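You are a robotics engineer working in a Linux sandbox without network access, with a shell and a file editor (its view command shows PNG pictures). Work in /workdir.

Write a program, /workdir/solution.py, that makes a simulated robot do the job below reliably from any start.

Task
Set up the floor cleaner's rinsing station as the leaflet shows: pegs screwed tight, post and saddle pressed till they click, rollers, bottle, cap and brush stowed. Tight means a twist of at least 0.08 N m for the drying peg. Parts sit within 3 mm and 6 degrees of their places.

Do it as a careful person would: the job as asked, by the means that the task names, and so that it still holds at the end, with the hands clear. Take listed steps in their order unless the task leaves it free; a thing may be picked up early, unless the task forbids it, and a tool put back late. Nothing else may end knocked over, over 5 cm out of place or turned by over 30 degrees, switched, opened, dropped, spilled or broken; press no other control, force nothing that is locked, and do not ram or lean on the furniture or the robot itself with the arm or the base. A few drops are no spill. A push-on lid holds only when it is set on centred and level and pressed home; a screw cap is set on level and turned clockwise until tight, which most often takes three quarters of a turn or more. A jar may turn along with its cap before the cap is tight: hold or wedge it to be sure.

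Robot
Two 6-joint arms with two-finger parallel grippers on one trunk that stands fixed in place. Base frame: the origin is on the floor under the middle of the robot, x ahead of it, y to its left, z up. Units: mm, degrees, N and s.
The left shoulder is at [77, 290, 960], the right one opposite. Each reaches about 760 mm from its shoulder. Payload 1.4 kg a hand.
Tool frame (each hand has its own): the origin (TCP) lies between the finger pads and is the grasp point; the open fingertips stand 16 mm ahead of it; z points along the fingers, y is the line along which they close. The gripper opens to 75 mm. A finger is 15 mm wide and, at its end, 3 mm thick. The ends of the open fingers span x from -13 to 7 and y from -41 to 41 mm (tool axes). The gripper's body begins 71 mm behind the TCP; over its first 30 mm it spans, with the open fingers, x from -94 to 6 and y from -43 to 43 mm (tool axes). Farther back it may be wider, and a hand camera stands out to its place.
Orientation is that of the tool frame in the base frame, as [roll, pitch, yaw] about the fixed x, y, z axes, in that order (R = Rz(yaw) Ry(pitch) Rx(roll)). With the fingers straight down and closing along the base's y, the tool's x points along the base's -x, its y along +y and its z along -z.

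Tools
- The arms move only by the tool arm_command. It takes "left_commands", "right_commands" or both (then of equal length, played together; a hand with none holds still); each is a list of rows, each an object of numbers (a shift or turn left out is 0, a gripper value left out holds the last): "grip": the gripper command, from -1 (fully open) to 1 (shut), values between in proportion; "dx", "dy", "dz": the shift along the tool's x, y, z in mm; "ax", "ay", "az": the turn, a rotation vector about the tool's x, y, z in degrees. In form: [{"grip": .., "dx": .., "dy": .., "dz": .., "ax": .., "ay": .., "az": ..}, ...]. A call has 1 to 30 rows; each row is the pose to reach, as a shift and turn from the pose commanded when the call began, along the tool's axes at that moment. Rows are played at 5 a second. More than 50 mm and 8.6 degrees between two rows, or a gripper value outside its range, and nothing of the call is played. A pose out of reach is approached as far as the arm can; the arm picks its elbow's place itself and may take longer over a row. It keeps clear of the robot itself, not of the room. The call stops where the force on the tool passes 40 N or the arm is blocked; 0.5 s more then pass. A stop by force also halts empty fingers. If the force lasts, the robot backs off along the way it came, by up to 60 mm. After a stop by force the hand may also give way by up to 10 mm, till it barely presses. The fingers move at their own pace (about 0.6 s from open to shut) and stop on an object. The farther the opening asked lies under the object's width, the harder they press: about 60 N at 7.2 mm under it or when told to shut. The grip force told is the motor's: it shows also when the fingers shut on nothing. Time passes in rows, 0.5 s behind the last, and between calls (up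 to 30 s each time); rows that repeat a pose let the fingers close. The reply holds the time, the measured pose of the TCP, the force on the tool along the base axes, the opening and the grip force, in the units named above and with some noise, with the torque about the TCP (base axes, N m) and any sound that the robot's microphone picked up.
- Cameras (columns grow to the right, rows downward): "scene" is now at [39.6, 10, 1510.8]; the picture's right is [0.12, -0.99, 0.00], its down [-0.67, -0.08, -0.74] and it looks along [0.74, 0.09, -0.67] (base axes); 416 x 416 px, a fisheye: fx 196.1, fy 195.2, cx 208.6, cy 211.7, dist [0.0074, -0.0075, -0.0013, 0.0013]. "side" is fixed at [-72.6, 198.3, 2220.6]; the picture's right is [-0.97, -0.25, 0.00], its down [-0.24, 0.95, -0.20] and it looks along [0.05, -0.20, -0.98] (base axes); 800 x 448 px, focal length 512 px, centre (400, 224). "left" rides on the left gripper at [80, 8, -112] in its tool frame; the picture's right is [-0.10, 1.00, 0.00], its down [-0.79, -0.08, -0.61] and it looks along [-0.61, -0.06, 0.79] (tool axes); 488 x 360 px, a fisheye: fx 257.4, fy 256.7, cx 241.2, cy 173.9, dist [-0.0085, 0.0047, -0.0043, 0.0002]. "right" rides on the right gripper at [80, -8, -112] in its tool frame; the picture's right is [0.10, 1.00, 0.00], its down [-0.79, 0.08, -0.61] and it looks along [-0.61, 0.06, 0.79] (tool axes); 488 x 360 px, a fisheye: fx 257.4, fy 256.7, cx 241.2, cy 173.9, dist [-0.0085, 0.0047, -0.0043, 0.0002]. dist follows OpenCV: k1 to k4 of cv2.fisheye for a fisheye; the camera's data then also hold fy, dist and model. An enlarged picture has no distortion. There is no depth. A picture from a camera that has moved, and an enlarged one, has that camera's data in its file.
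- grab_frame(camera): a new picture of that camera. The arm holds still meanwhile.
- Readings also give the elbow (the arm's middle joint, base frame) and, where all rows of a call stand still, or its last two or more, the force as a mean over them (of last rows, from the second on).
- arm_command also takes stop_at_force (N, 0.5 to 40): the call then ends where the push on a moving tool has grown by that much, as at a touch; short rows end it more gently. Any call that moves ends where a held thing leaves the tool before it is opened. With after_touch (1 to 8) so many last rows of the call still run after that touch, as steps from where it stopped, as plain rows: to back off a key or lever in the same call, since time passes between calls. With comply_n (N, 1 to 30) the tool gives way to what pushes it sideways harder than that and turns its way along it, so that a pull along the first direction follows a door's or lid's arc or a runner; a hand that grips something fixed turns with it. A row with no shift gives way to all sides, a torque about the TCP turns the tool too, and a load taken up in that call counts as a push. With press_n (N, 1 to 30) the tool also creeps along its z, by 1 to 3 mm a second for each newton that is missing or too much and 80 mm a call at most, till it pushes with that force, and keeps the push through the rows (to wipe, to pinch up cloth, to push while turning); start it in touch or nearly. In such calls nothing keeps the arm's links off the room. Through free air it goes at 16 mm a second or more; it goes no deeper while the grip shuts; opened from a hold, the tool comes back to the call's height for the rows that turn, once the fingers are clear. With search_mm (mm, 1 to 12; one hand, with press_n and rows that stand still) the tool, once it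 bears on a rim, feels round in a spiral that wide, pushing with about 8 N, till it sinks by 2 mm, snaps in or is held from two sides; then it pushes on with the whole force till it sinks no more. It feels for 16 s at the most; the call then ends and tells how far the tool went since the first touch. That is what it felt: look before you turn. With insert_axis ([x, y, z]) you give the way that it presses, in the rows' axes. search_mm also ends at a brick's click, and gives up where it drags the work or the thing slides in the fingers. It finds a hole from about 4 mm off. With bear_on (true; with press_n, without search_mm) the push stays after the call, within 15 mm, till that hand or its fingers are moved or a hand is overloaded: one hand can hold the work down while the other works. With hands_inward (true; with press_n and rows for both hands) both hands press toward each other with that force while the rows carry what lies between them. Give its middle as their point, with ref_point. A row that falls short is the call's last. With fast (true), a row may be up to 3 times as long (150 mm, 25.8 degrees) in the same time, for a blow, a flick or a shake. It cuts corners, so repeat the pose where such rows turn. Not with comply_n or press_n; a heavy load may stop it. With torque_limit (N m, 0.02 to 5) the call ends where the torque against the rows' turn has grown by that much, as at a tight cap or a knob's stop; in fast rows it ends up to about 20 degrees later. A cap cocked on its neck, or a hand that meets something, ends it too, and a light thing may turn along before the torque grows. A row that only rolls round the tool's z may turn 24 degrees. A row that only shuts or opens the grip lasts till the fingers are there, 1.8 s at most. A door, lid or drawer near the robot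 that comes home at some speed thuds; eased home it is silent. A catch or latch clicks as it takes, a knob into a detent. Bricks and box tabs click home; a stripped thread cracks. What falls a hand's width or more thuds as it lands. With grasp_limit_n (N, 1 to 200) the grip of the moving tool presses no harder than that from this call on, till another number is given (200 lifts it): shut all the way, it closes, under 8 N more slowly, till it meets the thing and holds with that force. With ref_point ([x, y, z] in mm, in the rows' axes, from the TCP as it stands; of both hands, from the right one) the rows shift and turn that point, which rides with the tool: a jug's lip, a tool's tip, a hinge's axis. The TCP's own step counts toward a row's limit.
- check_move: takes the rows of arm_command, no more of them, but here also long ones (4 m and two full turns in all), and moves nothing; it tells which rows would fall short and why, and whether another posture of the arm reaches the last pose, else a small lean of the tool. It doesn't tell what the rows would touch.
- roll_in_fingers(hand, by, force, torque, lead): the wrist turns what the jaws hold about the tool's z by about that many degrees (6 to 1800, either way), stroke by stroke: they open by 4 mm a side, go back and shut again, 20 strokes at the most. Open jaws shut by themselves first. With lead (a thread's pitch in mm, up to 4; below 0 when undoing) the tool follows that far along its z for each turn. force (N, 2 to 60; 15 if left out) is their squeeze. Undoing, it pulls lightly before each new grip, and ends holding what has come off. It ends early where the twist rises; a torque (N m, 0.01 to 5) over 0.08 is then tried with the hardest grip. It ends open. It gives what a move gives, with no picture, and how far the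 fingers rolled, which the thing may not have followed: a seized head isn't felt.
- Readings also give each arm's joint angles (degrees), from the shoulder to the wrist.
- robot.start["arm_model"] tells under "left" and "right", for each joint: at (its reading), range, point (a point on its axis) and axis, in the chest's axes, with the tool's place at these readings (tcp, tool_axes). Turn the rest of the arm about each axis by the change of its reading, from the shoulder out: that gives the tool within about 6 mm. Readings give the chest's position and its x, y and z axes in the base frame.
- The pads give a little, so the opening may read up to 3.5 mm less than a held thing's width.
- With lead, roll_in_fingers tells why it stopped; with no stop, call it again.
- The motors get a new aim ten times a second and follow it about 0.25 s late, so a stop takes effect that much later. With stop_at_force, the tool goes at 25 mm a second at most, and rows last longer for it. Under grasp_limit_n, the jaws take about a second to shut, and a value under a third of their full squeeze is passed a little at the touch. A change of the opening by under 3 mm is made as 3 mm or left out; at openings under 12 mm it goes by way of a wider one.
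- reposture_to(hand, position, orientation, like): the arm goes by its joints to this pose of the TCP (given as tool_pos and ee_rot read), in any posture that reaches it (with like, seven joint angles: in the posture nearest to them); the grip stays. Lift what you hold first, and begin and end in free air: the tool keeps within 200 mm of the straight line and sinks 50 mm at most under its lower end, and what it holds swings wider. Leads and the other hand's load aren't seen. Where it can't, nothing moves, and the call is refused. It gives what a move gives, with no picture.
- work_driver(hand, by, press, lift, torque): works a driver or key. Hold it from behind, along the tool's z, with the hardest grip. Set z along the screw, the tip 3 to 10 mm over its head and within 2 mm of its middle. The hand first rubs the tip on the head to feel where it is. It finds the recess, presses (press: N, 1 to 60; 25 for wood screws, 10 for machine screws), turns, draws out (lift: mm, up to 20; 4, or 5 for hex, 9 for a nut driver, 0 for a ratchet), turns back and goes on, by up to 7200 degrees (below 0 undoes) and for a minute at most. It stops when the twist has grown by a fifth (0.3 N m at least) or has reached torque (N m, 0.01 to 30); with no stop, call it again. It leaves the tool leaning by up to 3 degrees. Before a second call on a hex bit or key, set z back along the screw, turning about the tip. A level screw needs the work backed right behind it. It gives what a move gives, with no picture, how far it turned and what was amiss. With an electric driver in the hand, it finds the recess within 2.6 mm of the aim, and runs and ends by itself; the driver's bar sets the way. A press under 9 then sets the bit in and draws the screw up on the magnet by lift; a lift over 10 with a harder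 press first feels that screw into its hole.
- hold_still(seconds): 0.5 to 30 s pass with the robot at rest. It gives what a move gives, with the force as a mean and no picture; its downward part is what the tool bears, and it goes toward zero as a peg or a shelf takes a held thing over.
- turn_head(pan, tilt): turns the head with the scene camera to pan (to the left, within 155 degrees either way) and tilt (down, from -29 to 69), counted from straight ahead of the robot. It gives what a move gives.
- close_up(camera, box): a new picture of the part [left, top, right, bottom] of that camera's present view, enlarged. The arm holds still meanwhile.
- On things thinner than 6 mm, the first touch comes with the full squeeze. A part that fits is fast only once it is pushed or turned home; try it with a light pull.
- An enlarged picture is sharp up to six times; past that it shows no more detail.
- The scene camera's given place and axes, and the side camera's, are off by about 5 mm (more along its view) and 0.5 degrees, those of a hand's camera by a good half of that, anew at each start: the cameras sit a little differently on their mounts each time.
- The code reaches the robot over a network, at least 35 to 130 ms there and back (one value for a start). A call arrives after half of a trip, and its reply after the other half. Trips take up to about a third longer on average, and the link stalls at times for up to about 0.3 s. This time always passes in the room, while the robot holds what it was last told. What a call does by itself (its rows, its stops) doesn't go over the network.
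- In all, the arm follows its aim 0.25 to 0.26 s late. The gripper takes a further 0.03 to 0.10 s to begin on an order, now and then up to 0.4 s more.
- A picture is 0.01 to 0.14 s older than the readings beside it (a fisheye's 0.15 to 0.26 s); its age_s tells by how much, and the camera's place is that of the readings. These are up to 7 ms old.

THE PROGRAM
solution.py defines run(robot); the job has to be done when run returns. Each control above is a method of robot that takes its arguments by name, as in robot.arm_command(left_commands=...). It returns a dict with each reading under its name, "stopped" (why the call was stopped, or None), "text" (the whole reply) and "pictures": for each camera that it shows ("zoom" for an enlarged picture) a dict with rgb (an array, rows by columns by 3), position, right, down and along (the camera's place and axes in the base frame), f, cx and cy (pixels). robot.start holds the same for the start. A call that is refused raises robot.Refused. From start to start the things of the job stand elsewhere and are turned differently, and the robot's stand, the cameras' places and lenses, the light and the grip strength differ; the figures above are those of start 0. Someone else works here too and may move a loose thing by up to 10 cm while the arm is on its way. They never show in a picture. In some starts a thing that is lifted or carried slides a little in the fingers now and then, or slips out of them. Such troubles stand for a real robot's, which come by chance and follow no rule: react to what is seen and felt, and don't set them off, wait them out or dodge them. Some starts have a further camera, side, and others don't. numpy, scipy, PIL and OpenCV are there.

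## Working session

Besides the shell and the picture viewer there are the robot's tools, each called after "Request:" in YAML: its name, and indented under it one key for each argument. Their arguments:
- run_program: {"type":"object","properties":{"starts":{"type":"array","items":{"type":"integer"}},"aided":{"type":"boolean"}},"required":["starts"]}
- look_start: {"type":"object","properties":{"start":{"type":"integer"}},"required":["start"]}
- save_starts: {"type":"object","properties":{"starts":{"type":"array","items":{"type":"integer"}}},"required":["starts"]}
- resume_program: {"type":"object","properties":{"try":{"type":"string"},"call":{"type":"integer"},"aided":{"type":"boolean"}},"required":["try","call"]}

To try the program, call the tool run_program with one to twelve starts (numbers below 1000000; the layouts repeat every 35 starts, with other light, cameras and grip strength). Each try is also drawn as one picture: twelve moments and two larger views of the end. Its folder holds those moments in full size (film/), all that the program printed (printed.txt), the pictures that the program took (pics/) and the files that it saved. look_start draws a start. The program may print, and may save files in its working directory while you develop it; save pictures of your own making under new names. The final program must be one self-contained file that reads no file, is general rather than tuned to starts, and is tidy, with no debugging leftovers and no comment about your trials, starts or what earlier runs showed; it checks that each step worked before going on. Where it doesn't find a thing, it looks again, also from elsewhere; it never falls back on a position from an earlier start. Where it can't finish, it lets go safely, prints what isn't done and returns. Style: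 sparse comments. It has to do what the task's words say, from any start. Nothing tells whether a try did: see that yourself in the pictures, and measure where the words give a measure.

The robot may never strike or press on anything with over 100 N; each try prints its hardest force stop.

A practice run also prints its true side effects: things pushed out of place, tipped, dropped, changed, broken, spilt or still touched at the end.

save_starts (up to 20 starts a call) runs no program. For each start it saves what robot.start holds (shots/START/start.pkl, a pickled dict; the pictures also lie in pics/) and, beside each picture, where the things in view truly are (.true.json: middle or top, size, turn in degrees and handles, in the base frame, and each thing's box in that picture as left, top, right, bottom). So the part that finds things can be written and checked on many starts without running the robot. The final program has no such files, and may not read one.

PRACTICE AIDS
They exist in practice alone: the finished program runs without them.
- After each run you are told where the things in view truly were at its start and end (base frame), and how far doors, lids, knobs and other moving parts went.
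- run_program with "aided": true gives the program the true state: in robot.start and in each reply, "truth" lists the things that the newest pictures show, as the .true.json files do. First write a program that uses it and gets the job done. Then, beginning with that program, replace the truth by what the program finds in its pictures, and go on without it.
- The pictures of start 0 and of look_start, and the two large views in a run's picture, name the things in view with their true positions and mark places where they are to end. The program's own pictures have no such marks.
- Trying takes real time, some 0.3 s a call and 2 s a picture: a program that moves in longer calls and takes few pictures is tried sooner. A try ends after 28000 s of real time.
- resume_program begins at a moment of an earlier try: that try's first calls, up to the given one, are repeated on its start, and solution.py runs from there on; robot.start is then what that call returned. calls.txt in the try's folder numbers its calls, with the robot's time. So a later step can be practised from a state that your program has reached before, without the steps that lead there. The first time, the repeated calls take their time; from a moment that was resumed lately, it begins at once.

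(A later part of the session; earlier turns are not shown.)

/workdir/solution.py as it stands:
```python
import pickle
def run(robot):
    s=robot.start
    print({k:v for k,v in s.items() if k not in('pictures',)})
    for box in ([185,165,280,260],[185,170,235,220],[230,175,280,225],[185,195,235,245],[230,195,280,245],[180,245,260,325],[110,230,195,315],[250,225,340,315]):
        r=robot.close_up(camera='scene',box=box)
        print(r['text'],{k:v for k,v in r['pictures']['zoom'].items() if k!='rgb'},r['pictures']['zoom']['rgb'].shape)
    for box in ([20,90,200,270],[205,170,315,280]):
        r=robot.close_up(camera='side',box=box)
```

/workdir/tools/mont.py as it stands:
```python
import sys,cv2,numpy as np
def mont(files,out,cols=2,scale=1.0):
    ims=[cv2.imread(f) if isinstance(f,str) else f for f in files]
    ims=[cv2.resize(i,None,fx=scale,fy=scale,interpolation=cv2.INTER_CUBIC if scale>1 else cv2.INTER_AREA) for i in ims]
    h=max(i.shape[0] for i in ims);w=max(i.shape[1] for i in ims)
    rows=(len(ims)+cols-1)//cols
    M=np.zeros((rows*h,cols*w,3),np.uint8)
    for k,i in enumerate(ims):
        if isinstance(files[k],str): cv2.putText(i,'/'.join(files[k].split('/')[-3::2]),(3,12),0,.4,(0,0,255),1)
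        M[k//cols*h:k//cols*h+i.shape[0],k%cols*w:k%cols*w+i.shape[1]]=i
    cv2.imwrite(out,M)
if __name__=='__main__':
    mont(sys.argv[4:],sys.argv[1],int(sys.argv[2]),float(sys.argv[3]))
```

```bash
cd /workdir; cat > src/a_geom.py <<'E'
import itertools
import math

import cv2
import numpy as np
from scipy import ndimage
from scipy.spatial.transform import Rotation

X, Y, Z = np.eye(3)


# ---------------------------------------------------------------- geometry

def unit(v):
    v = np.asarray(v, float)
    return v / np.maximum(np.linalg.norm(v, axis=-1, keepdims=True), 1e-12)


def norm(v):
    return float(np.linalg.norm(v))


def rot(degrees):
    return cv2.Rodrigues(np.radians(np.asarray(degrees, float)))[0]


def rotvec(R):
    return Rotation.from_matrix(R[:3, :3]).as_rotvec(degrees=True)


def pose(p=(0, 0, 0), R=None):
    T = np.eye(4)
    T[:3, 3] = p
    if R is not None:
        T[:3, :3] = R[:3, :3]
    return T


def shift(x=0.0, y=0.0, z=0.0):
    return pose((x, y, z))


def turn(degrees):
    return pose(R=rot(degrees))


def inv(T):
    return pose(-T[:3, :3].T @ T[:3, 3], T[:3, :3].T)


def apply(T, points):
    return np.asarray(points, float) @ T[:3, :3].T + T[:3, 3]


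def heading(v):
    return math.degrees(math.atan2(v[1], v[0]))


def angle_between(a, b):
    return math.degrees(math.acos(np.clip(unit(a) @ unit(b), -1, 1)))


def nudged(T, step, pivot=None):
    """T shifted by step[:3] and turned by step[3:] (base axes) about a pivot."""
    pivot = T[:3, 3] if pivot is None else pivot
    R = rot(step[3:])
    return pose(pivot + R @ (T[:3, 3] - pivot) + step[:3], R @ T[:3, :3])


def gap(A, B, at=(0, 0, 0)):
    """The step from pose A to pose B, taken at a point of the moving frame."""
    return np.r_[apply(B, at) - apply(A, at), rotvec(B[:3, :3] @ A[:3, :3].T)]


# ---------------------------------------------------------------- arm kinematics

ARM_BASE = {'left': np.array([60.0, 300.0, 960.0]), 'right': np.array([60.0, -300.0, 960.0])}
SIDE = {'left': 1, 'right': -1}
SHOULDER, UPPER_ARM, WRIST_LINK = 20.0, 264.0, 74.0
FOREARM, FOREARM_BEND = math.hypot(245, 60), math.degrees(math.atan2(60, 245))
WRIST_IN_TOOL = np.array([-44.0, 0.0, -166.3])
DOWN = np.diag([-1.0, 1.0, -1.0])
JOINT_MIN = np.array([-140.0, -88, 2, -88, -88, -118])
JOINT_MAX = np.array([140.0, 118, 175, 88, 88, 118])


def joints_from_reading(hand, q):
    s = SIDE[hand]
    return np.array([-s * q[0], q[1], q[3], q[4], s * (q[5] - 90), s * q[6]])


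def joints_to_reading(hand, q):
    s = SIDE[hand]
    return [float(v) for v in (-s * q[0], q[1], 0, q[2], q[3], 90 + s * q[4], s * q[5])]


def arm_frames(hand, q):
    """Frames behind each of the six joints, then the tool's."""
    steps = (((0, 0, 0), Z * q[0]), ((SHOULDER, 0, 0), Y * q[1]), ((0, 0, UPPER_ARM), Y * (q[2] - 90)),
             ((245, 0, 60), Y * (q[3] - 90)), ((0, 0, -WRIST_LINK), X * q[4]), ((0, 0, 0), Z * q[5]))
    frames = [pose(ARM_BASE[hand])]
    for offset, spin in steps:
        frames.append(frames[-1] @ pose(offset, rot(spin)))
    return frames[1:] + [frames[-1] @ pose(R=DOWN) @ pose(-WRIST_IN_TOOL)]


def forward(hand, q):
    return arm_frames(hand, q)[-1]


def inverse(hand, T):
    """Elbow-up joint angles of a tool pose, and the degrees left to the nearest limit."""
    w = apply(T, WRIST_IN_TOOL) - ARM_BASE[hand]
    yaw = math.atan2(w[1], w[0])
    c, s = math.cos(yaw), math.sin(yaw)
    M = np.array([[c, s, 0], [-s, c, 0], [0, 0, 1]]) @ T[:3, :3] @ DOWN
    pitch = math.atan2(M[0, 2], M[2, 2])
    r = math.hypot(w[0], w[1]) - SHOULDER + WRIST_LINK * math.sin(pitch)
    h = w[2] + WRIST_LINK * math.cos(pitch)
    stretch = (r * r + h * h - UPPER_ARM ** 2 - FOREARM ** 2) / (2 * UPPER_ARM * FOREARM)
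    bend = math.acos(min(1.0, max(-1.0, stretch)))
    lift = math.atan2(r, h) - math.atan2(FOREARM * math.sin(bend), UPPER_ARM + FOREARM * math.cos(bend))
    q = np.degrees([yaw, lift, bend, 0, -math.asin(min(1.0, max(-1.0, M[1, 2]))), math.atan2(M[1, 0], M[1, 1])])
    q[2] += FOREARM_BEND
    q[3] = math.degrees(pitch) + 180 - q[1] - q[2]
    elbow_room = (math.degrees(bend) - 14) / 2 - 100 * max(0.0, stretch - 1)
    return q, min(float(np.minimum(q - JOINT_MIN, JOINT_MAX - q).min()), elbow_room)


def tool_pose(p, azimuth, lean=0.0):
    """Fingers down with the camera behind them as seen along the azimuth, then leant to point that way."""
    return pose(p, rot(Z * azimuth) @ rot(Y * -lean) @ DOWN)
E
cat > exp/e1.py <<'E'

import pickle,time
def T_of(r,h): return pose(r[h+'_tool_pos'],Rotation.from_euler('xyz',r[h+'_ee_rot'],degrees=True).as_matrix())
def row(d,**k): return dict(zip(('dx','dy','dz','ax','ay','az'),map(float,d)),**k)
def run(robot):
    np.set_printoptions(precision=1,suppress=True,linewidth=200)
    LOG=[];S={'r':robot.start}
    cmd={h:T_of(robot.start,h) for h in SIDE}
    def call(n,**k):
        t=time.time();r=getattr(robot,n)(**k);LOG.append((n,k,r))
        if 'left_tool_pos' in r:S['r']=r
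        print('  ',n,'real %.1f'%(time.time()-t),r.get('time_s'),r.get('stopped'),list(r.get('pictures',{})))
        return r
    def go(h,T,hold=2):
        q0=inverse(h,cmd[h])[0];q1,m=inverse(h,T)
        assert m>0,(m,q1)
        n=int(max(np.abs(q1-q0).sum()/8,norm(T[:3,3]-cmd[h][:3,3])/35))+1
        P=[forward(h,q0+(q1-q0)*(i+1)/n) for i in range(n)]+[T]*hold
        while P:
            c,P=P[:30],P[30:]
            r=call('arm_command',**{h+'_commands':[row(np.r_[(inv(cmd[h])@t)[:3,3],rotvec(inv(cmd[h])@t)]) for t in c]})
            cmd[h]=c[-1]
        print(h,'rows',n,'err',gap(T,T_of(r,h)),'dq',joints_from_reading(h,r[h+'_joint angles'])-q1,'F',r[h+'_contact_force'],r[h+'_ft_torque'])
        return r
    r=go('left',tool_pose((200,520,1000),60,20));print(r['text'],list(r))
    go('right',tool_pose((200,-520,1000),-60,20))
    r=call('turn_head',pan=0,tilt=60)
    r=call('grab_frame',camera='scene');print(r['text'],list(r))
    r=call('close_up',camera='scene',box=[168,168,248,248])
    for h,p,az,ln in [('left',(400,30,860),-40,20),('left',(400,30,860),10,20),('left',(400,30,860),-90,20),('left',(440,0,900),-40,45),('left',(500,240,830),0,25),('left',(500,370,830),0,25),('left',(500,370,840),60,25),('left',(520,260,840),-60,25),('left',(380,300,860),0,10),('left',(200,520,1000),60,20),
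         ('right',(400,-20,860),40,20),('right',(400,-20,860),-10,20),('right',(400,-20,860),90,20),('right',(440,0,900),40,45)]:
        go(h,tool_pose(p,az,ln))
        call('grab_frame',camera=h)
        call('close_up',camera=h,box=[94,0,394,221])
    h='right'
    go(h,tool_pose((420,-60,880),40,0))
    for d in [(1,0,0)]*5+[(-1,0,0)]*6+[(0,1,0)]*5+[(0,-1,0)]*6+[(0,0,1)]*5+[(0,0,-1)]*6:
        go(h,shift(*(2*np.array(d)))@cmd[h],0)
    r=call('hold_still',seconds=3);print(gap(cmd[h],T_of(r,h)),r['text'])
    pickle.dump(LOG,open('log.pkl','wb'))
E
cat src/a_geom.py exp/e1.py > solution.py; python3 - <<'E'
from solution import *
import pickle
d=pickle.load(open('shots/5/start.pkl','rb'))
for h in SIDE:
    q=joints_from_reading(h,d[h+'_joint angles']);print(q,inverse(h,T_of(d,h)),gap(forward(h,q),T_of(d,h)))
for h,p,az,ln in [('left',(400,30,860),-40,20),('left',(400,30,860),10,20),('left',(400,30,860),-90,20),('left',(440,0,900),-40,45),('left',(500,240,830),0,25),('left',(500,370,830),0,25),('left',(500,370,840),60,25),('left',(520,260,840),-60,25),('left',(380,300,860),0,10),('left',(200,520,1000),60,20),('right',(420,-60,880),40,0)]: print(inverse(h,tool_pose(p,az,ln)))
E
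```

```text
[-14.1  10.9  96.8  72.1   0.2  14.2] (array([-14.16564964,  10.96058048,  96.7859676 ,  72.10890282,
         0.24311627,  14.26569203]), 15.891097184701309) [-3.25394237e-02 -2.43715297e-01 -2.24594222e-01  5.50969529e-02
  4.30467277e-02  1.71256178e-04]
[-23.8   6.2  89.1  84.1  -0.7  23.7] (array([-23.83745569,   6.22152518,  89.08515871,  84.14792825,
        -0.74334748,  23.73942283]), 3.852071754536226) [-0.24696533 -0.24452684  0.01171633 -0.01775862  0.06807882  0.00152878]
(array([-38.39634907,  31.00784315,  92.5457243 ,  36.45364522,
        -0.54841768,  -1.50698497]), 32.39246959549749)
(array([-40.02459417,  33.75604269,  87.56822369,  45.51440873,
        15.19452567,  48.26151759]), 29.90371928716113)
(array([-36.81253463,  34.11489914,  86.93144415,  46.65063465,
       -15.89179142, -51.46373525]), 29.585329520676957)
(array([-37.91843017,  21.32479543, 107.00466145,   6.68945327,
        -1.47173021,  -1.47221598]), 39.621938168964896)
(array([-8.33374444, 31.96174821, 99.5552787 , 23.71514162,  3.51178552,
        7.56243191]), 35.89724679348322)
(array([ 9.69815866, 32.27806872, 99.02883981, 24.00751739, -4.08252935,
       -8.80446909]), 35.63402735098257)
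(array([ 5.86941941, 35.55153461, 90.11132387, 39.05530816, 20.02746843,
       51.4166002 ]), 31.175269376743906)
(array([ -1.76025195,  39.73819586,  82.95213807,  43.51912431,
       -21.05933603, -55.66442218]), 27.59567647783011)
(array([  0.        ,  16.31629115, 113.06676212,  40.61694674,
        -0.        ,   0.        ]), 42.652988501869075)
(array([ 57.37235878, -11.20960846, 109.98912405,  61.23984837,
         0.89842805,   2.46937751]), 26.760151626194784)
(array([34.27165206, 50.69505924, 54.64009679, 74.66484397, -0.        ,
        5.72834794]), 13.335156028910646)
```

Request:
run_program:
  starts: [0]
  aided: true

```text
start 0: the program ran to its end; ended at 107 s after 82 calls; force stops 0; side effects: none; picture: runs/003_start0/film.png
truly, at the start (base frame, mm): station foot middle [422.0, 8.0, 765.0], turned -92.0 degrees; rinsing trough middle [326.0, 301.0, 765.0], turned -87.0 degrees; scrubbing plate middle [418.0, 306.0, 770.0], turned -87.0 degrees; long roller middle [608.0, -124.0, 809.0], turned 88.0 degrees; long roller middle [555.0, -391.0, 813.0], turned -5.0 degrees; small floor wash bottle middle [448.0, -286.0, 803.0], turned -128.0 degrees; measuring cap middle [356.0, -356.0, 755.0], turned 143.0 degrees; cleaning brush middle [468.0, -365.0, 811.0], turned -90.0 degrees; parking post middle [555.0, 241.0, 759.0], turned -9.0 degrees; parking saddle middle [530.0, 374.0, 760.0], turned 40.0 degrees; drying peg middle [362.0, -224.0, 790.0], turned -90.0 degrees; drying peg middle [362.0, -290.0, 790.0], turned -90.0 degrees; parts tray middle [444.0, 308.0, 746.0], turned -87.0 degrees; parts tray middle [467.0, -315.0, 752.0], turned -90.0 degrees
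truly, at the end (base frame, mm): station foot middle [422.0, 8.0, 765.0], turned -92.0 degrees; rinsing trough middle [326.0, 301.0, 765.0], turned -87.0 degrees; scrubbing plate middle [418.0, 306.0, 770.0], turned -87.0 degrees; long roller middle [608.0, -124.0, 809.0], turned 88.0 degrees; long roller middle [555.0, -391.0, 813.0], turned -5.0 degrees; small floor wash bottle middle [448.0, -286.0, 803.0], turned -128.0 degrees; measuring cap middle [356.0, -356.0, 755.0], turned 143.0 degrees; cleaning brush middle [468.0, -365.0, 811.0], turned -90.0 degrees; parking post middle [555.0, 241.0, 759.0], turned -9.0 degrees; parking saddle middle [530.0, 374.0, 760.0], turned 40.0 degrees; drying peg middle [362.0, -224.0, 790.0], turned -90.0 degrees; drying peg middle [362.0, -290.0, 790.0], turned -90.0 degrees; parts tray middle [467.0, -315.0, 752.0], turned -90.0 degrees; leaflet middle [787.0, 1.0, 873.0], turned -95.0 degrees; parts tray middle [444.0, 308.0, 746.0], turned -87.0 degrees
1  0.2 -0.1] F [0.2, 0.3, -1.4] [0.03, -0.02, -0.02]
   arm_command real 0.5 95.7 None []
right rows 1 err [-2.2  0.8 -5.  -0.2  0.7  0.1] dq [ 0.2  0.5  0.5 -0.3  0.2 -0.1] F [-0.6, 1.4, -1.0] [0.04, -0.05, -0.02]
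   arm_command real 0.7 96.7 None []
right rows 1 err [-1.3  2.9 -2.4  0.   0.3  0.2] dq [ 0.3  0.5 -0.3  0.   0.2 -0.1] F [6.4, 3.7, 1.1] [0.0, 0.04, 0.04]
   arm_command real 0.5 97.5 None []
right rows 1 err [-1.7  0.9 -4.1 -0.2  0.5  0.1] dq [ 0.2  0.6  0.  -0.   0.2 -0.1] F [-5.8, -3.5, -0.8] [0.04, -0.05, -0.01]
   arm_command real 0.5 98.3 None []
right rows 1 err [-1.2  0.8 -3.5 -0.1  0.4  0.1] dq [ 0.1  0.5 -0.  -0.1  0.2  0. ] F [0.5, 0.0, -0.6] [0.02, -0.05, -0.05]
   arm_command real 0.5 99.1 None []
right rows 1 err [-0.8  1.2 -1.8 -0.   0.4  0.1] dq [ 0.1  0.5 -0.4  0.2  0.2  0. ] F [1.4, 1.9, 0.1] [0.02, 0.03, -0.04]
   arm_command real 0.7 99.9 None []
right rows 1 err [-0.7  1.2 -1.  -0.   0.4  0.1] dq [ 0.1  0.4 -0.4  0.3  0.2  0. ] F [2.1, 1.9, 0.4] [0.0, 0.05, -0.04]
   arm_command real 0.5 100.7 None []
right rows 1 err [-0.5  1.5 -0.9  0.   0.3  0.1] dq [ 0.1  0.4 -0.4  0.3  0.2  0. ] F [0.9, 0.8, 0.2] [0.01, 0.01, 0.0]
   arm_command real 0.5 101.5 None []
right rows 1 err [-0.9  0.8 -2.4  0.   0.3  0.1] dq [ 0.1  0.3  0.  -0.1  0.2  0. ] F [4.1, 3.7, 1.1] [0.03, 0.03, -0.02]
   arm_command real 0.5 102.2 None []
right rows 1 err [-1.5  1.  -2.2 -0.1  0.4  0.1] dq [0.1 0.3 0.  0.1 0.2 0. ] F [1.5, 1.6, 0.2] [0.01, 0.01, 0.0]
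   arm_command real 0.5 103.0 None []
right rows 1 err [-0.8  1.  -0.9  0.   0.3  0.1] dq [ 0.1  0.3 -0.3  0.2  0.2  0. ] F [1.1, 1.2, -0.4] [-0.04, 0.05, -0.04]
   hold_still real 2.0 106.6 None []
[-0.8  1.  -0.9  0.   0.3  0.1] time_s: 106.6
left_tool_pos: [198.7, 519.4, 998.4]
left_ee_rot: [179.9, 19.8, -120.2]
left_contact_force: [0.6, 0.5, -0.5]
left_mean force: [0.24, 0.1, -0.13]
left_ft_torque: [0.04, 0.04, 0.02]
left_opening: 75.0
left_grip_force: 0.1
left_joint angles: [-57.5, -11.3, 0.0, 110.4, 61.1, 90.9, 2.2]
left_elbow: [43.1, 273.0, 1219.2]
right_tool_pos: [417.2, -61.0, 877.1]
right_ee_rot: [179.8, -0.2, -139.9]
right_contact_force: [0.8, 1.5, -0.1]
right_mean force: [1.21, 1.15, 0.41]
right_ft_torque: [-0.02, 0.02, -0.01]
right_opening: 75.0
right_grip_force: 0.0
right_joint angles: [34.3, 50.1, 0.0, 56.4, 73.7, 89.8, -5.8]
right_elbow: [244.0, -175.0, 1128.9]
chest position: [-0.2, 0.0, 960.0]
chest axes: [[1.0, 0.0, 0.0], [0.0, 1.0, 0.0], [0.0, 0.0, 1.0]]
head pan, tilt: [0.0, 60.0]
```

```bash
cd /workdir; cat runs/002*/printed.txt | cut -c1-260; ls runs/002*
```

```text
cat: 'runs/002*/printed.txt': No such file or directory
ls: cannot access 'runs/002*': No such file or directory
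```

```bash
cd /workdir; grep -E "rows|real" runs/003*/printed.txt | cut -c1-200 | head -130 | awk '/real/{printf "%s %s %s|",$1,$3,$4;next}{print}' ; ls runs/003*; ls; python3 tools/mont.py v/a.png 4 0.9 $(ls runs/003*/pics/0[0-9][0-9]_{left,right}.png | grep -v 000_)
```

```text
arm_command 2.9 5.2|left rows 21 err [ 0.6 -1.6  0.7 -0.2  0.2  0.1] dq [-0.4  0.1 -0.3  0.5  0.2  0.4] F [0.9, 1.8, 1.2] [0.0, 0.0, 0.04]
arm_command 2.0 8.6|right rows 12 err [ 1.   0.6  0.4 -0.   0.2  0.3] dq [ 0.4  0.1 -0.2  0.2 -0.2 -0. ] F [-0.1, -1.1, -0.1] [0.02, 0.03, -0.01]
turn_head 0.8 9.9|grab_frame 0.5 None|close_up 0.5 None|arm_command 3.6 15.9|left rows 24 err [-0.4  1.6  0.2 -0.   0.1  0.3] dq [ 0.2 -0.2  0.3  0.  -0.1  0.1] F [-1.1, 1.1, -0.7] [0.01, 0.01, 0.03]
grab_frame 0.9 None|close_up 0.6 None|arm_command 1.8 19.3|left rows 11 err [-0.1 -0.1  0.4 -0.3  0.  -0.2] dq [ 0.1 -0.3  0.2 -0.2 -0.4 -0.3] F [-0.3, 0.5, 0.0] [-0.06, 0.05, -0.04]
grab_frame 0.6 None|close_up 0.5 None|arm_command 2.5 24.1|left rows 18 err [-0.1 -1.4  0.5 -0.1 -0.3  0.2] dq [-0.2 -0.1  0.2 -0.5  0.2  0.4] F [0.9, -0.9, 0.6] [0.01, 0.01, -0.01]
grab_frame 0.8 None|close_up 0.6 None|arm_command 2.9 28.8|left rows 18 err [ 0.7 -0.2 -3.2  0.2  0.5 -0.1] dq [ 0.1  0.7 -0.4  0.2 -0.2 -0. ] F [2.2, -0.3, -1.0] [0.01, 0.01, -0.03]
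grab_frame 0.6 None|close_up 0.8 None|arm_command 1.9 32.0|left rows 10 err [-0.1 -0.7  1.8 -0.2 -0.3 -0.5] dq [ 0.  -0.4  0.2 -0.2 -0.3 -0.4] F [-1.4, -0.3, -1.3] [-0.02, -0.03, 0.0]
grab_frame 0.8 None|close_up 0.6 None|arm_command 1.5 34.4|left rows 6 err [-0.7 -1.3  0.2  0.3  0.   0.1] dq [-0.3 -0.3  0.3 -0.1  0.5  0.3] F [-1.1, -1.2, 0.4] [0.02, 0.01, 0.03]
grab_frame 0.6 None|close_up 0.5 None|arm_command 2.2 38.5|left rows 15 err [ 0.4  0.   0.9 -0.3 -0.3 -0.3] dq [ 0.1 -0.4  0.3 -0.5 -0.4 -0.4] F [-0.6, 0.0, 0.4] [-0.04, -0.01, -0.02]
grab_frame 0.7 None|close_up 0.5 None|arm_command 3.5 44.1|left rows 22 err [-1.8  0.2  1.   0.  -0.1  0.3] dq [-0.  -0.6  0.7 -0.4  0.2  0.4] F [-2.9, -0.1, -0.8] [0.0, -0.01, 0.04]
grab_frame 0.8 None|close_up 0.5 None|arm_command 2.7 48.7|left rows 17 err [ 0.4 -2.4 -1.9 -0.4  0.1 -0.4] dq [-0.2  0.4 -0.1 -0.2 -0.4 -0.1] F [2.3, -0.2, -0.4] [-0.03, -0.01, -0.04]
grab_frame 0.6 None|close_up 0.6 None|arm_command 2.6 52.6|left rows 14 err [-1.3 -1.2 -2.8 -0.3  0.4 -0.2] dq [ 0.   0.   0.6 -0.2  0.  -0.3] F [0.3, 0.6, 0.0] [0.04, 0.02, 0.02]
grab_frame 0.7 None|close_up 0.6 None|arm_command 3.8 58.6|right rows 24 err [ 0.1 -2.4  2.   0.1  0.2 -0.2] dq [-0.3 -0.3  0.1  0.4  0.2  0.1] F [-1.7, -0.9, -0.2] [-0.01, 0.0, 0.0]
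grab_frame 0.8 None|close_up 0.6 None|arm_command 1.7 62.0|right rows 11 err [ 1.  -0.6  1.5  0.2 -0.1 -0. ] dq [-0.2 -0.3  0.2 -0.1  0.1  0.2] F [-0.1, -0.2, 0.3] [0.02, 0.0, -0.04]
grab_frame 0.6 None|close_up 0.6 None|arm_command 2.7 66.6|right rows 17 err [-0.5  0.2  0.6 -0.2  0.  -0.1] dq [ 0.1 -0.1 -0.1  0.2 -0.2 -0.2] F [0.4, -0.1, 0.6] [-0.02, 0.02, 0.0]
grab_frame 0.8 None|close_up 0.6 None|arm_command 2.8 71.3|right rows 18 err [ 0.5  0.  -2.1 -0.3  0.3  0.2] dq [-0.   0.5 -0.3  0.3  0.1  0.1] F [0.4, 0.6, 1.2] [-0.01, 0.0, 0.03]
grab_frame 0.7 None|close_up 0.6 None|arm_command 3.4 76.6|right rows 20 err [-1.6  1.1  1.3  0.3 -0.   0.1] dq [ 0.1 -0.6  0.7 -0.3  0.2 -0. ] F [-7.8, -4.9, -1.4] [0.03, -0.04, -0.04]
arm_command 0.8 77.4|right rows 1 err [-1.4  1.1  2.   0.3 -0.1  0.1] dq [ 0.2 -0.6  0.7 -0.3  0.2 -0.1] F [-2.8, -0.5, -0.7] [0.04, -0.04, -0.02]
arm_command 0.5 78.2|right rows 1 err [-0.9  1.2  1.6  0.3 -0.   0.1] dq [ 0.1 -0.4  0.4 -0.2  0.2 -0.1] F [-7.4, -5.2, -0.9] [0.02, -0.04, -0.02]
arm_command 0.5 79.0|right rows 1 err [-0.7  1.   2.2  0.3 -0.1  0.1] dq [ 0.  -0.4  0.2 -0.1  0.2 -0. ] F [-1.5, -1.2, -0.3] [0.01, -0.05, -0.05]
arm_command 0.6 79.8|right rows 1 err [-0.6  1.1  1.7  0.3 -0.   0.1] dq [ 0.1 -0.3  0.1 -0.1  0.2 -0.1] F [-8.7, -4.4, -1.2] [0.04, 0.01, -0.01]
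arm_command 0.5 80.6|right rows 1 err [-1.2  2.4  1.4  0.3 -0.1  0.1] dq [ 0.2 -0.4  0.4 -0.3  0.2 -0.2] F [-1.9, -2.0, -0.7] [0.05, 0.0, 0.0]
arm_command 0.5 81.4|right rows 1 err [-0.7  2.5  0.1  0.3 -0.   0.2] dq [ 0.3  0.1 -0.3  0.   0.2 -0.1] F [5.4, 4.2, 0.8] [-0.04, 0.07, 0.07]
arm_command 0.5 82.2|right rows 1 err [-1.   0.3 -2.3 -0.1  0.4  0.1] dq [ 0.   0.4 -0.2  0.2  0.2  0.1] F [3.3, 2.8, 0.4] [0.02, 0.03, 0.01]
arm_command 0.7 83.0|right rows 1 err [ 0.1 -1.1 -1.9 -0.1  0.4  0.1] dq [-0.2  0.4 -0.3  0.3  0.2  0.3] F [7.9, 5.7, 1.3] [-0.01, 0.05, -0.01]
arm_command 0.5 83.8|right rows 1 err [ 0.  -0.7 -2.8 -0.1  0.6  0.2] dq [-0.1  0.7 -0.4  0.3  0.2  0.3] F [1.6, 1.1, -0.4] [0.0, 0.01, 0.01]
arm_command 0.5 84.6|right rows 1 err [ 0.8 -1.  -2.6 -0.1  0.6  0.2] dq [-0.2  0.8 -0.7  0.5  0.2  0.4] F [1.6, 1.2, 0.0] [0.01, 0.01, 0.07]
arm_command 0.5 85.4|right rows 1 err [ 0.4 -0.9 -2.3 -0.1  0.4  0.2] dq [-0.2  0.5 -0.3  0.3  0.2  0.4] F [3.9, 2.9, 0.2] [-0.02, 0.04, 0.05]
arm_command 0.5 86.2|right rows 1 err [-0.6 -1.6 -2.3 -0.1  0.4  0.3] dq [-0.2  0.3  0.1  0.1  0.2  0.4] F [-1.9, -0.5, -0.9] [0.03, 0.01, 0.03]
arm_command 0.5 86.9|right rows 1 err [ 0.8 -1.3  0.6  0.2  0.1  0.3] dq [-0.2 -0.1  0.  -0.   0.2  0.5] F [-1.0, -0.9, -1.0] [0.0, -0.01, -0.01]
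arm_command 0.5 87.7|right rows 1 err [ 0.3 -0.7  1.9  0.3 -0.1  0.3] dq [-0.1 -0.4  0.3 -0.1  0.2  0.4] F [-2.0, -2.3, -0.6] [0.04, 0.0, 0.01]
arm_command 0.8 88.6|right rows 1 err [ 1.1 -0.7  2.8  0.4 -0.2  0.3] dq [-0.2 -0.4  0.   0.   0.2  0.5] F [3.7, 1.6, -0.2] [0.03, 0.05, 0.07]
arm_command 0.6 89.4|right rows 1 err [ 0.4 -1.3  2.1  0.3 -0.   0.3] dq [-0.2 -0.5  0.4 -0.1  0.2  0.5] F [-1.9, -1.9, 0.0] [0.01, 0.0, 0.04]
arm_command 0.5 90.2|right rows 1 err [ 1.4 -0.   2.5  0.3 -0.1  0.2] dq [-0.2 -0.2 -0.4  0.1  0.2  0.3] F [4.1, 2.2, 1.4] [0.03, 0.04, 0.0]
arm_command 0.5 91.0|right rows 1 err [-0.1  0.7  0.4  0.1  0.2  0.2] dq [-0.   0.2 -0.5  0.4  0.2  0.1] F [1.3, 0.9, -0.2] [0.0, 0.02, -0.02]
arm_command 0.5 91.8|right rows 1 err [-0.8  1.4 -1.2 -0.   0.4  0.1] dq [ 0.1  0.4 -0.5  0.3  0.2  0. ] F [8.3, 4.7, 0.2] [-0.01, 0.03, -0.04]
arm_command 0.5 92.6|right rows 1 err [-1.5  1.6 -1.9 -0.1  0.4  0.1] dq [ 0.2  0.6 -0.5  0.3  0.2 -0.1] F [2.7, 2.8, 0.7] [0.0, 0.03, -0.05]
arm_command 0.5 93.3|right rows 1 err [-1.   1.9 -3.4 -0.2  0.5  0.1] dq [ 0.2  0.7 -0.5  0.3  0.2 -0.1] F [2.5, 1.7, 0.7] [0.0, 0.01, 0.0]
arm_command 0.7 94.1|right rows 1 err [-1.5  1.9 -3.4 -0.2  0.5  0.1] dq [ 0.2  0.7 -0.5  0.3  0.2 -0.2] F [1.1, 1.2, 0.2] [-0.02, 0.03, -0.01]
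arm_command 0.5 94.9|right rows 1 err [-1.6  1.1 -4.2 -0.2  0.5  0.1] dq [ 0.1  0.5  0.  -0.1  0.2 -0.1] F [0.2, 0.3, -1.4] [0.03, -0.02, -0.02]
arm_command 0.5 95.7|right rows 1 err [-2.2  0.8 -5.  -0.2  0.7  0.1] dq [ 0.2  0.5  0.5 -0.3  0.2 -0.1] F [-0.6, 1.4, -1.0] [0.04, -0.05, -0.02]
arm_command 0.7 96.7|right rows 1 err [-1.3  2.9 -2.4  0.   0.3  0.2] dq [ 0.3  0.5 -0.3  0.   0.2 -0.1] F [6.4, 3.7, 1.1] [0.0, 0.04, 0.04]
arm_command 0.5 97.5|right rows 1 err [-1.7  0.9 -4.1 -0.2  0.5  0.1] dq [ 0.2  0.6  0.  -0.   0.2 -0.1] F [-5.8, -3.5, -0.8] [0.04, -0.05, -0.01]
arm_command 0.5 98.3|right rows 1 err [-1.2  0.8 -3.5 -0.1  0.4  0.1] dq [ 0.1  0.5 -0.  -0.1  0.2  0. ] F [0.5, 0.0, -0.6] [0.02, -0.05, -0.05]
arm_command 0.5 99.1|right rows 1 err [-0.8  1.2 -1.8 -0.   0.4  0.1] dq [ 0.1  0.5 -0.4  0.2  0.2  0. ] F [1.4, 1.9, 0.1] [0.02, 0.03, -0.04]
arm_command 0.7 99.9|right rows 1 err [-0.7  1.2 -1.  -0.   0.4  0.1] dq [ 0.1  0.4 -0.4  0.3  0.2  0. ] F [2.1, 1.9, 0.4] [0.0, 0.05, -0.04]
arm_command 0.5 100.7|right rows 1 err [-0.5  1.5 -0.9  0.   0.3  0.1] dq [ 0.1  0.4 -0.4  0.3  0.2  0. ] F [0.9, 0.8, 0.2] [0.01, 0.01, 0.0]
arm_command 0.5 101.5|right rows 1 err [-0.9  0.8 -2.4  0.   0.3  0.1] dq [ 0.1  0.3  0.  -0.1  0.2  0. ] F [4.1, 3.7, 1.1] [0.03, 0.03, -0.02]
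arm_command 0.5 102.2|right rows 1 err [-1.5  1.  -2.2 -0.1  0.4  0.1] dq [0.1 0.3 0.  0.1 0.2 0. ] F [1.5, 1.6, 0.2] [0.01, 0.01, 0.0]
arm_command 0.5 103.0|calls.txt
film
film.png
log.pkl
pics
printed.txt
solution.py
exp
pics
runs
shots
solution.py
src
start0
tools
v
```

View /workdir/v/a.png

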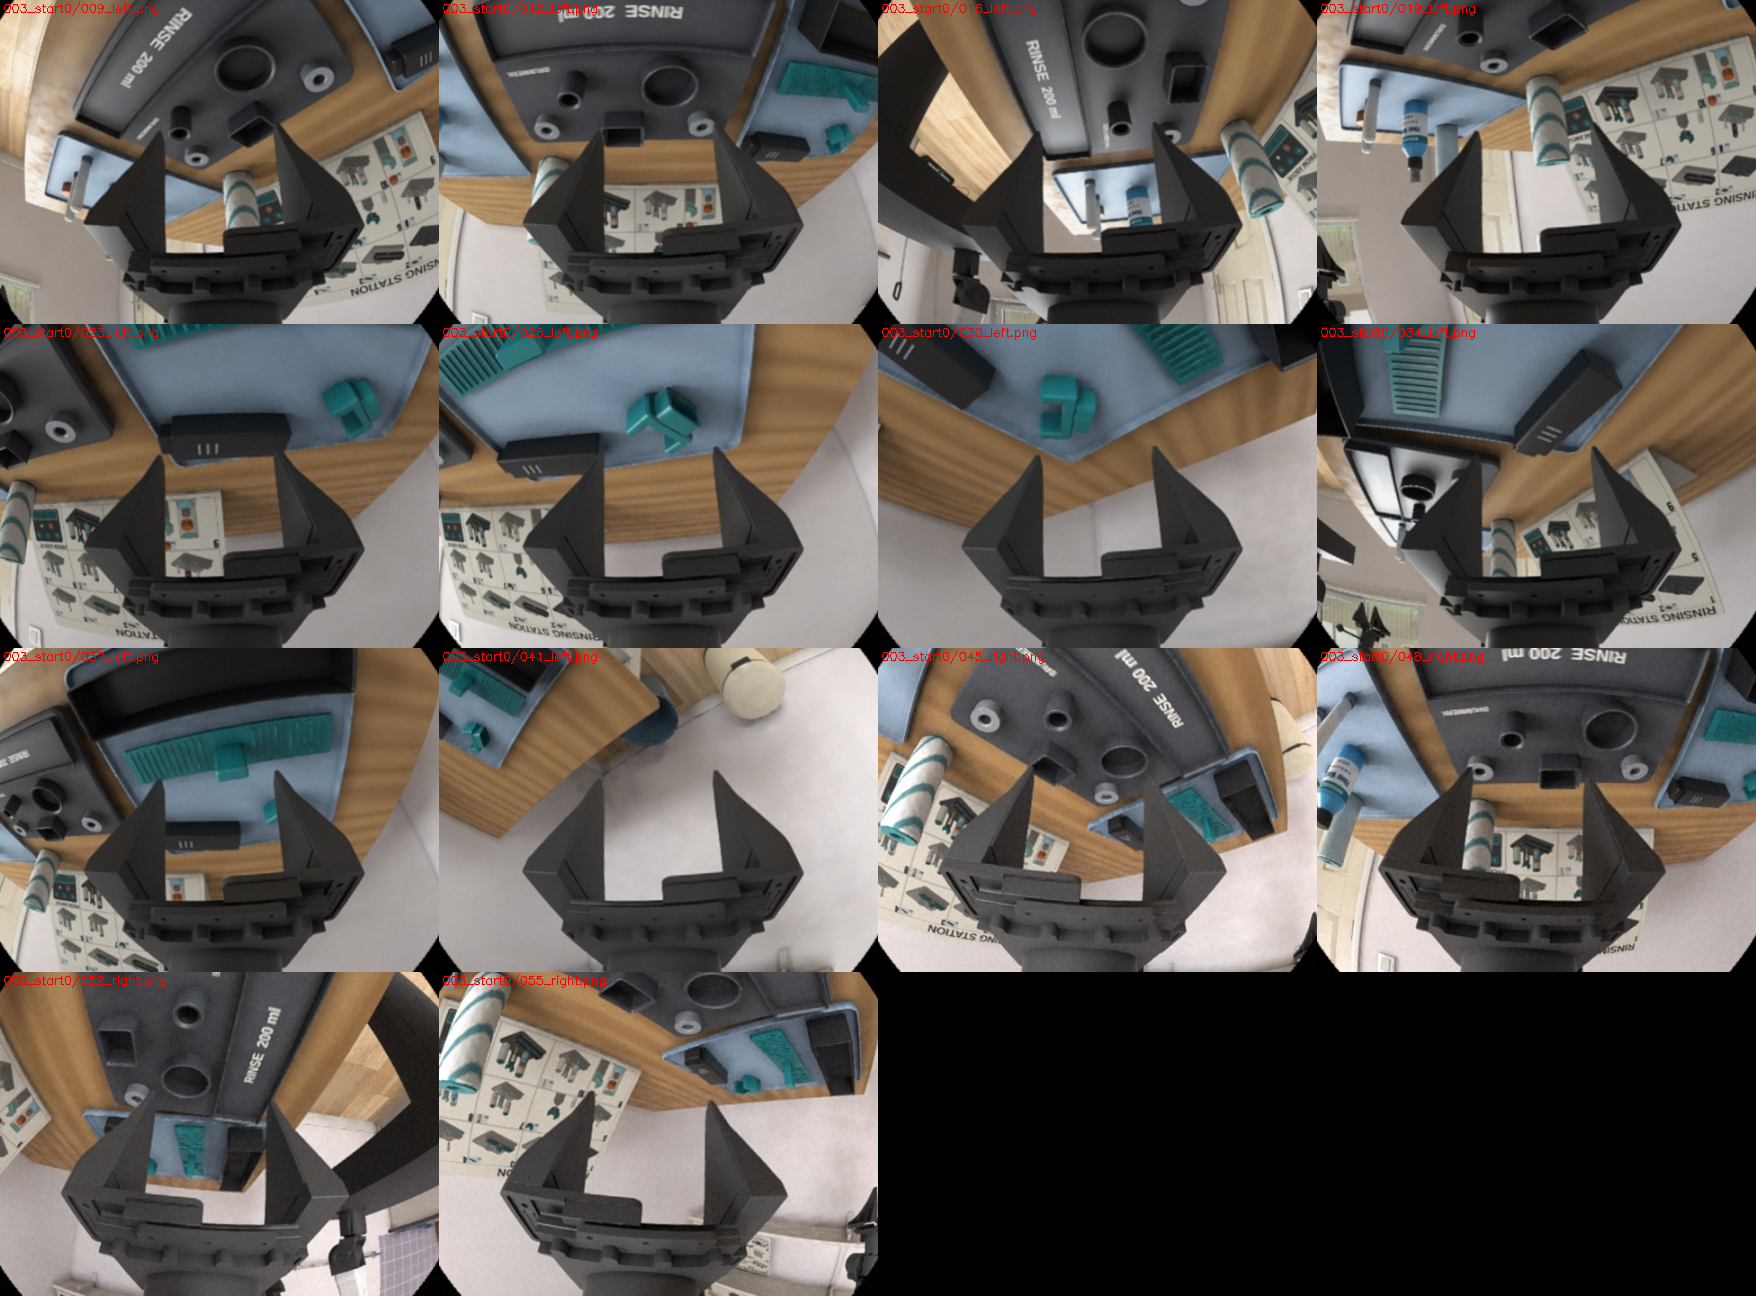

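```bash
cd /workdir; P=runs/003_start0/pics; python3 tools/mont.py v/a.png 3 1.2 $P/010_zoom.png $P/013_zoom.png $P/049_zoom.png $P/024_zoom.png $P/027_zoom.png $P/031_zoom.png $P/035_zoom.png $P/038_zoom.png $P/053_zoom.png; cat $P/010_zoom.json $P/005_zoom.json; ls $P/*zoom.png | tr '\n' ' ' | sed 's/runs.003_start0.pics.//g'
```

```text
{"position": [318.5, 110.1, 938.1], "right": [0.707, 0.7065, 0.0318], "down": [0.3611, -0.3991, 0.8429], "along": [0.6082, -0.5844, -0.5372], "f": 297.6, "cx": 237.6, "cy": 355.0, "age_s": 0.223}006_zoom.png 010_zoom.png 013_zoom.png 017_zoom.png 020_zoom.png 024_zoom.png 027_zoom.png 031_zoom.png 035_zoom.png 038_zoom.png 042_zoom.png 046_zoom.png 049_zoom.png 053_zoom.png 056_zoom.png cat: runs/003_start0/pics/005_zoom.json: No such file or directory
```

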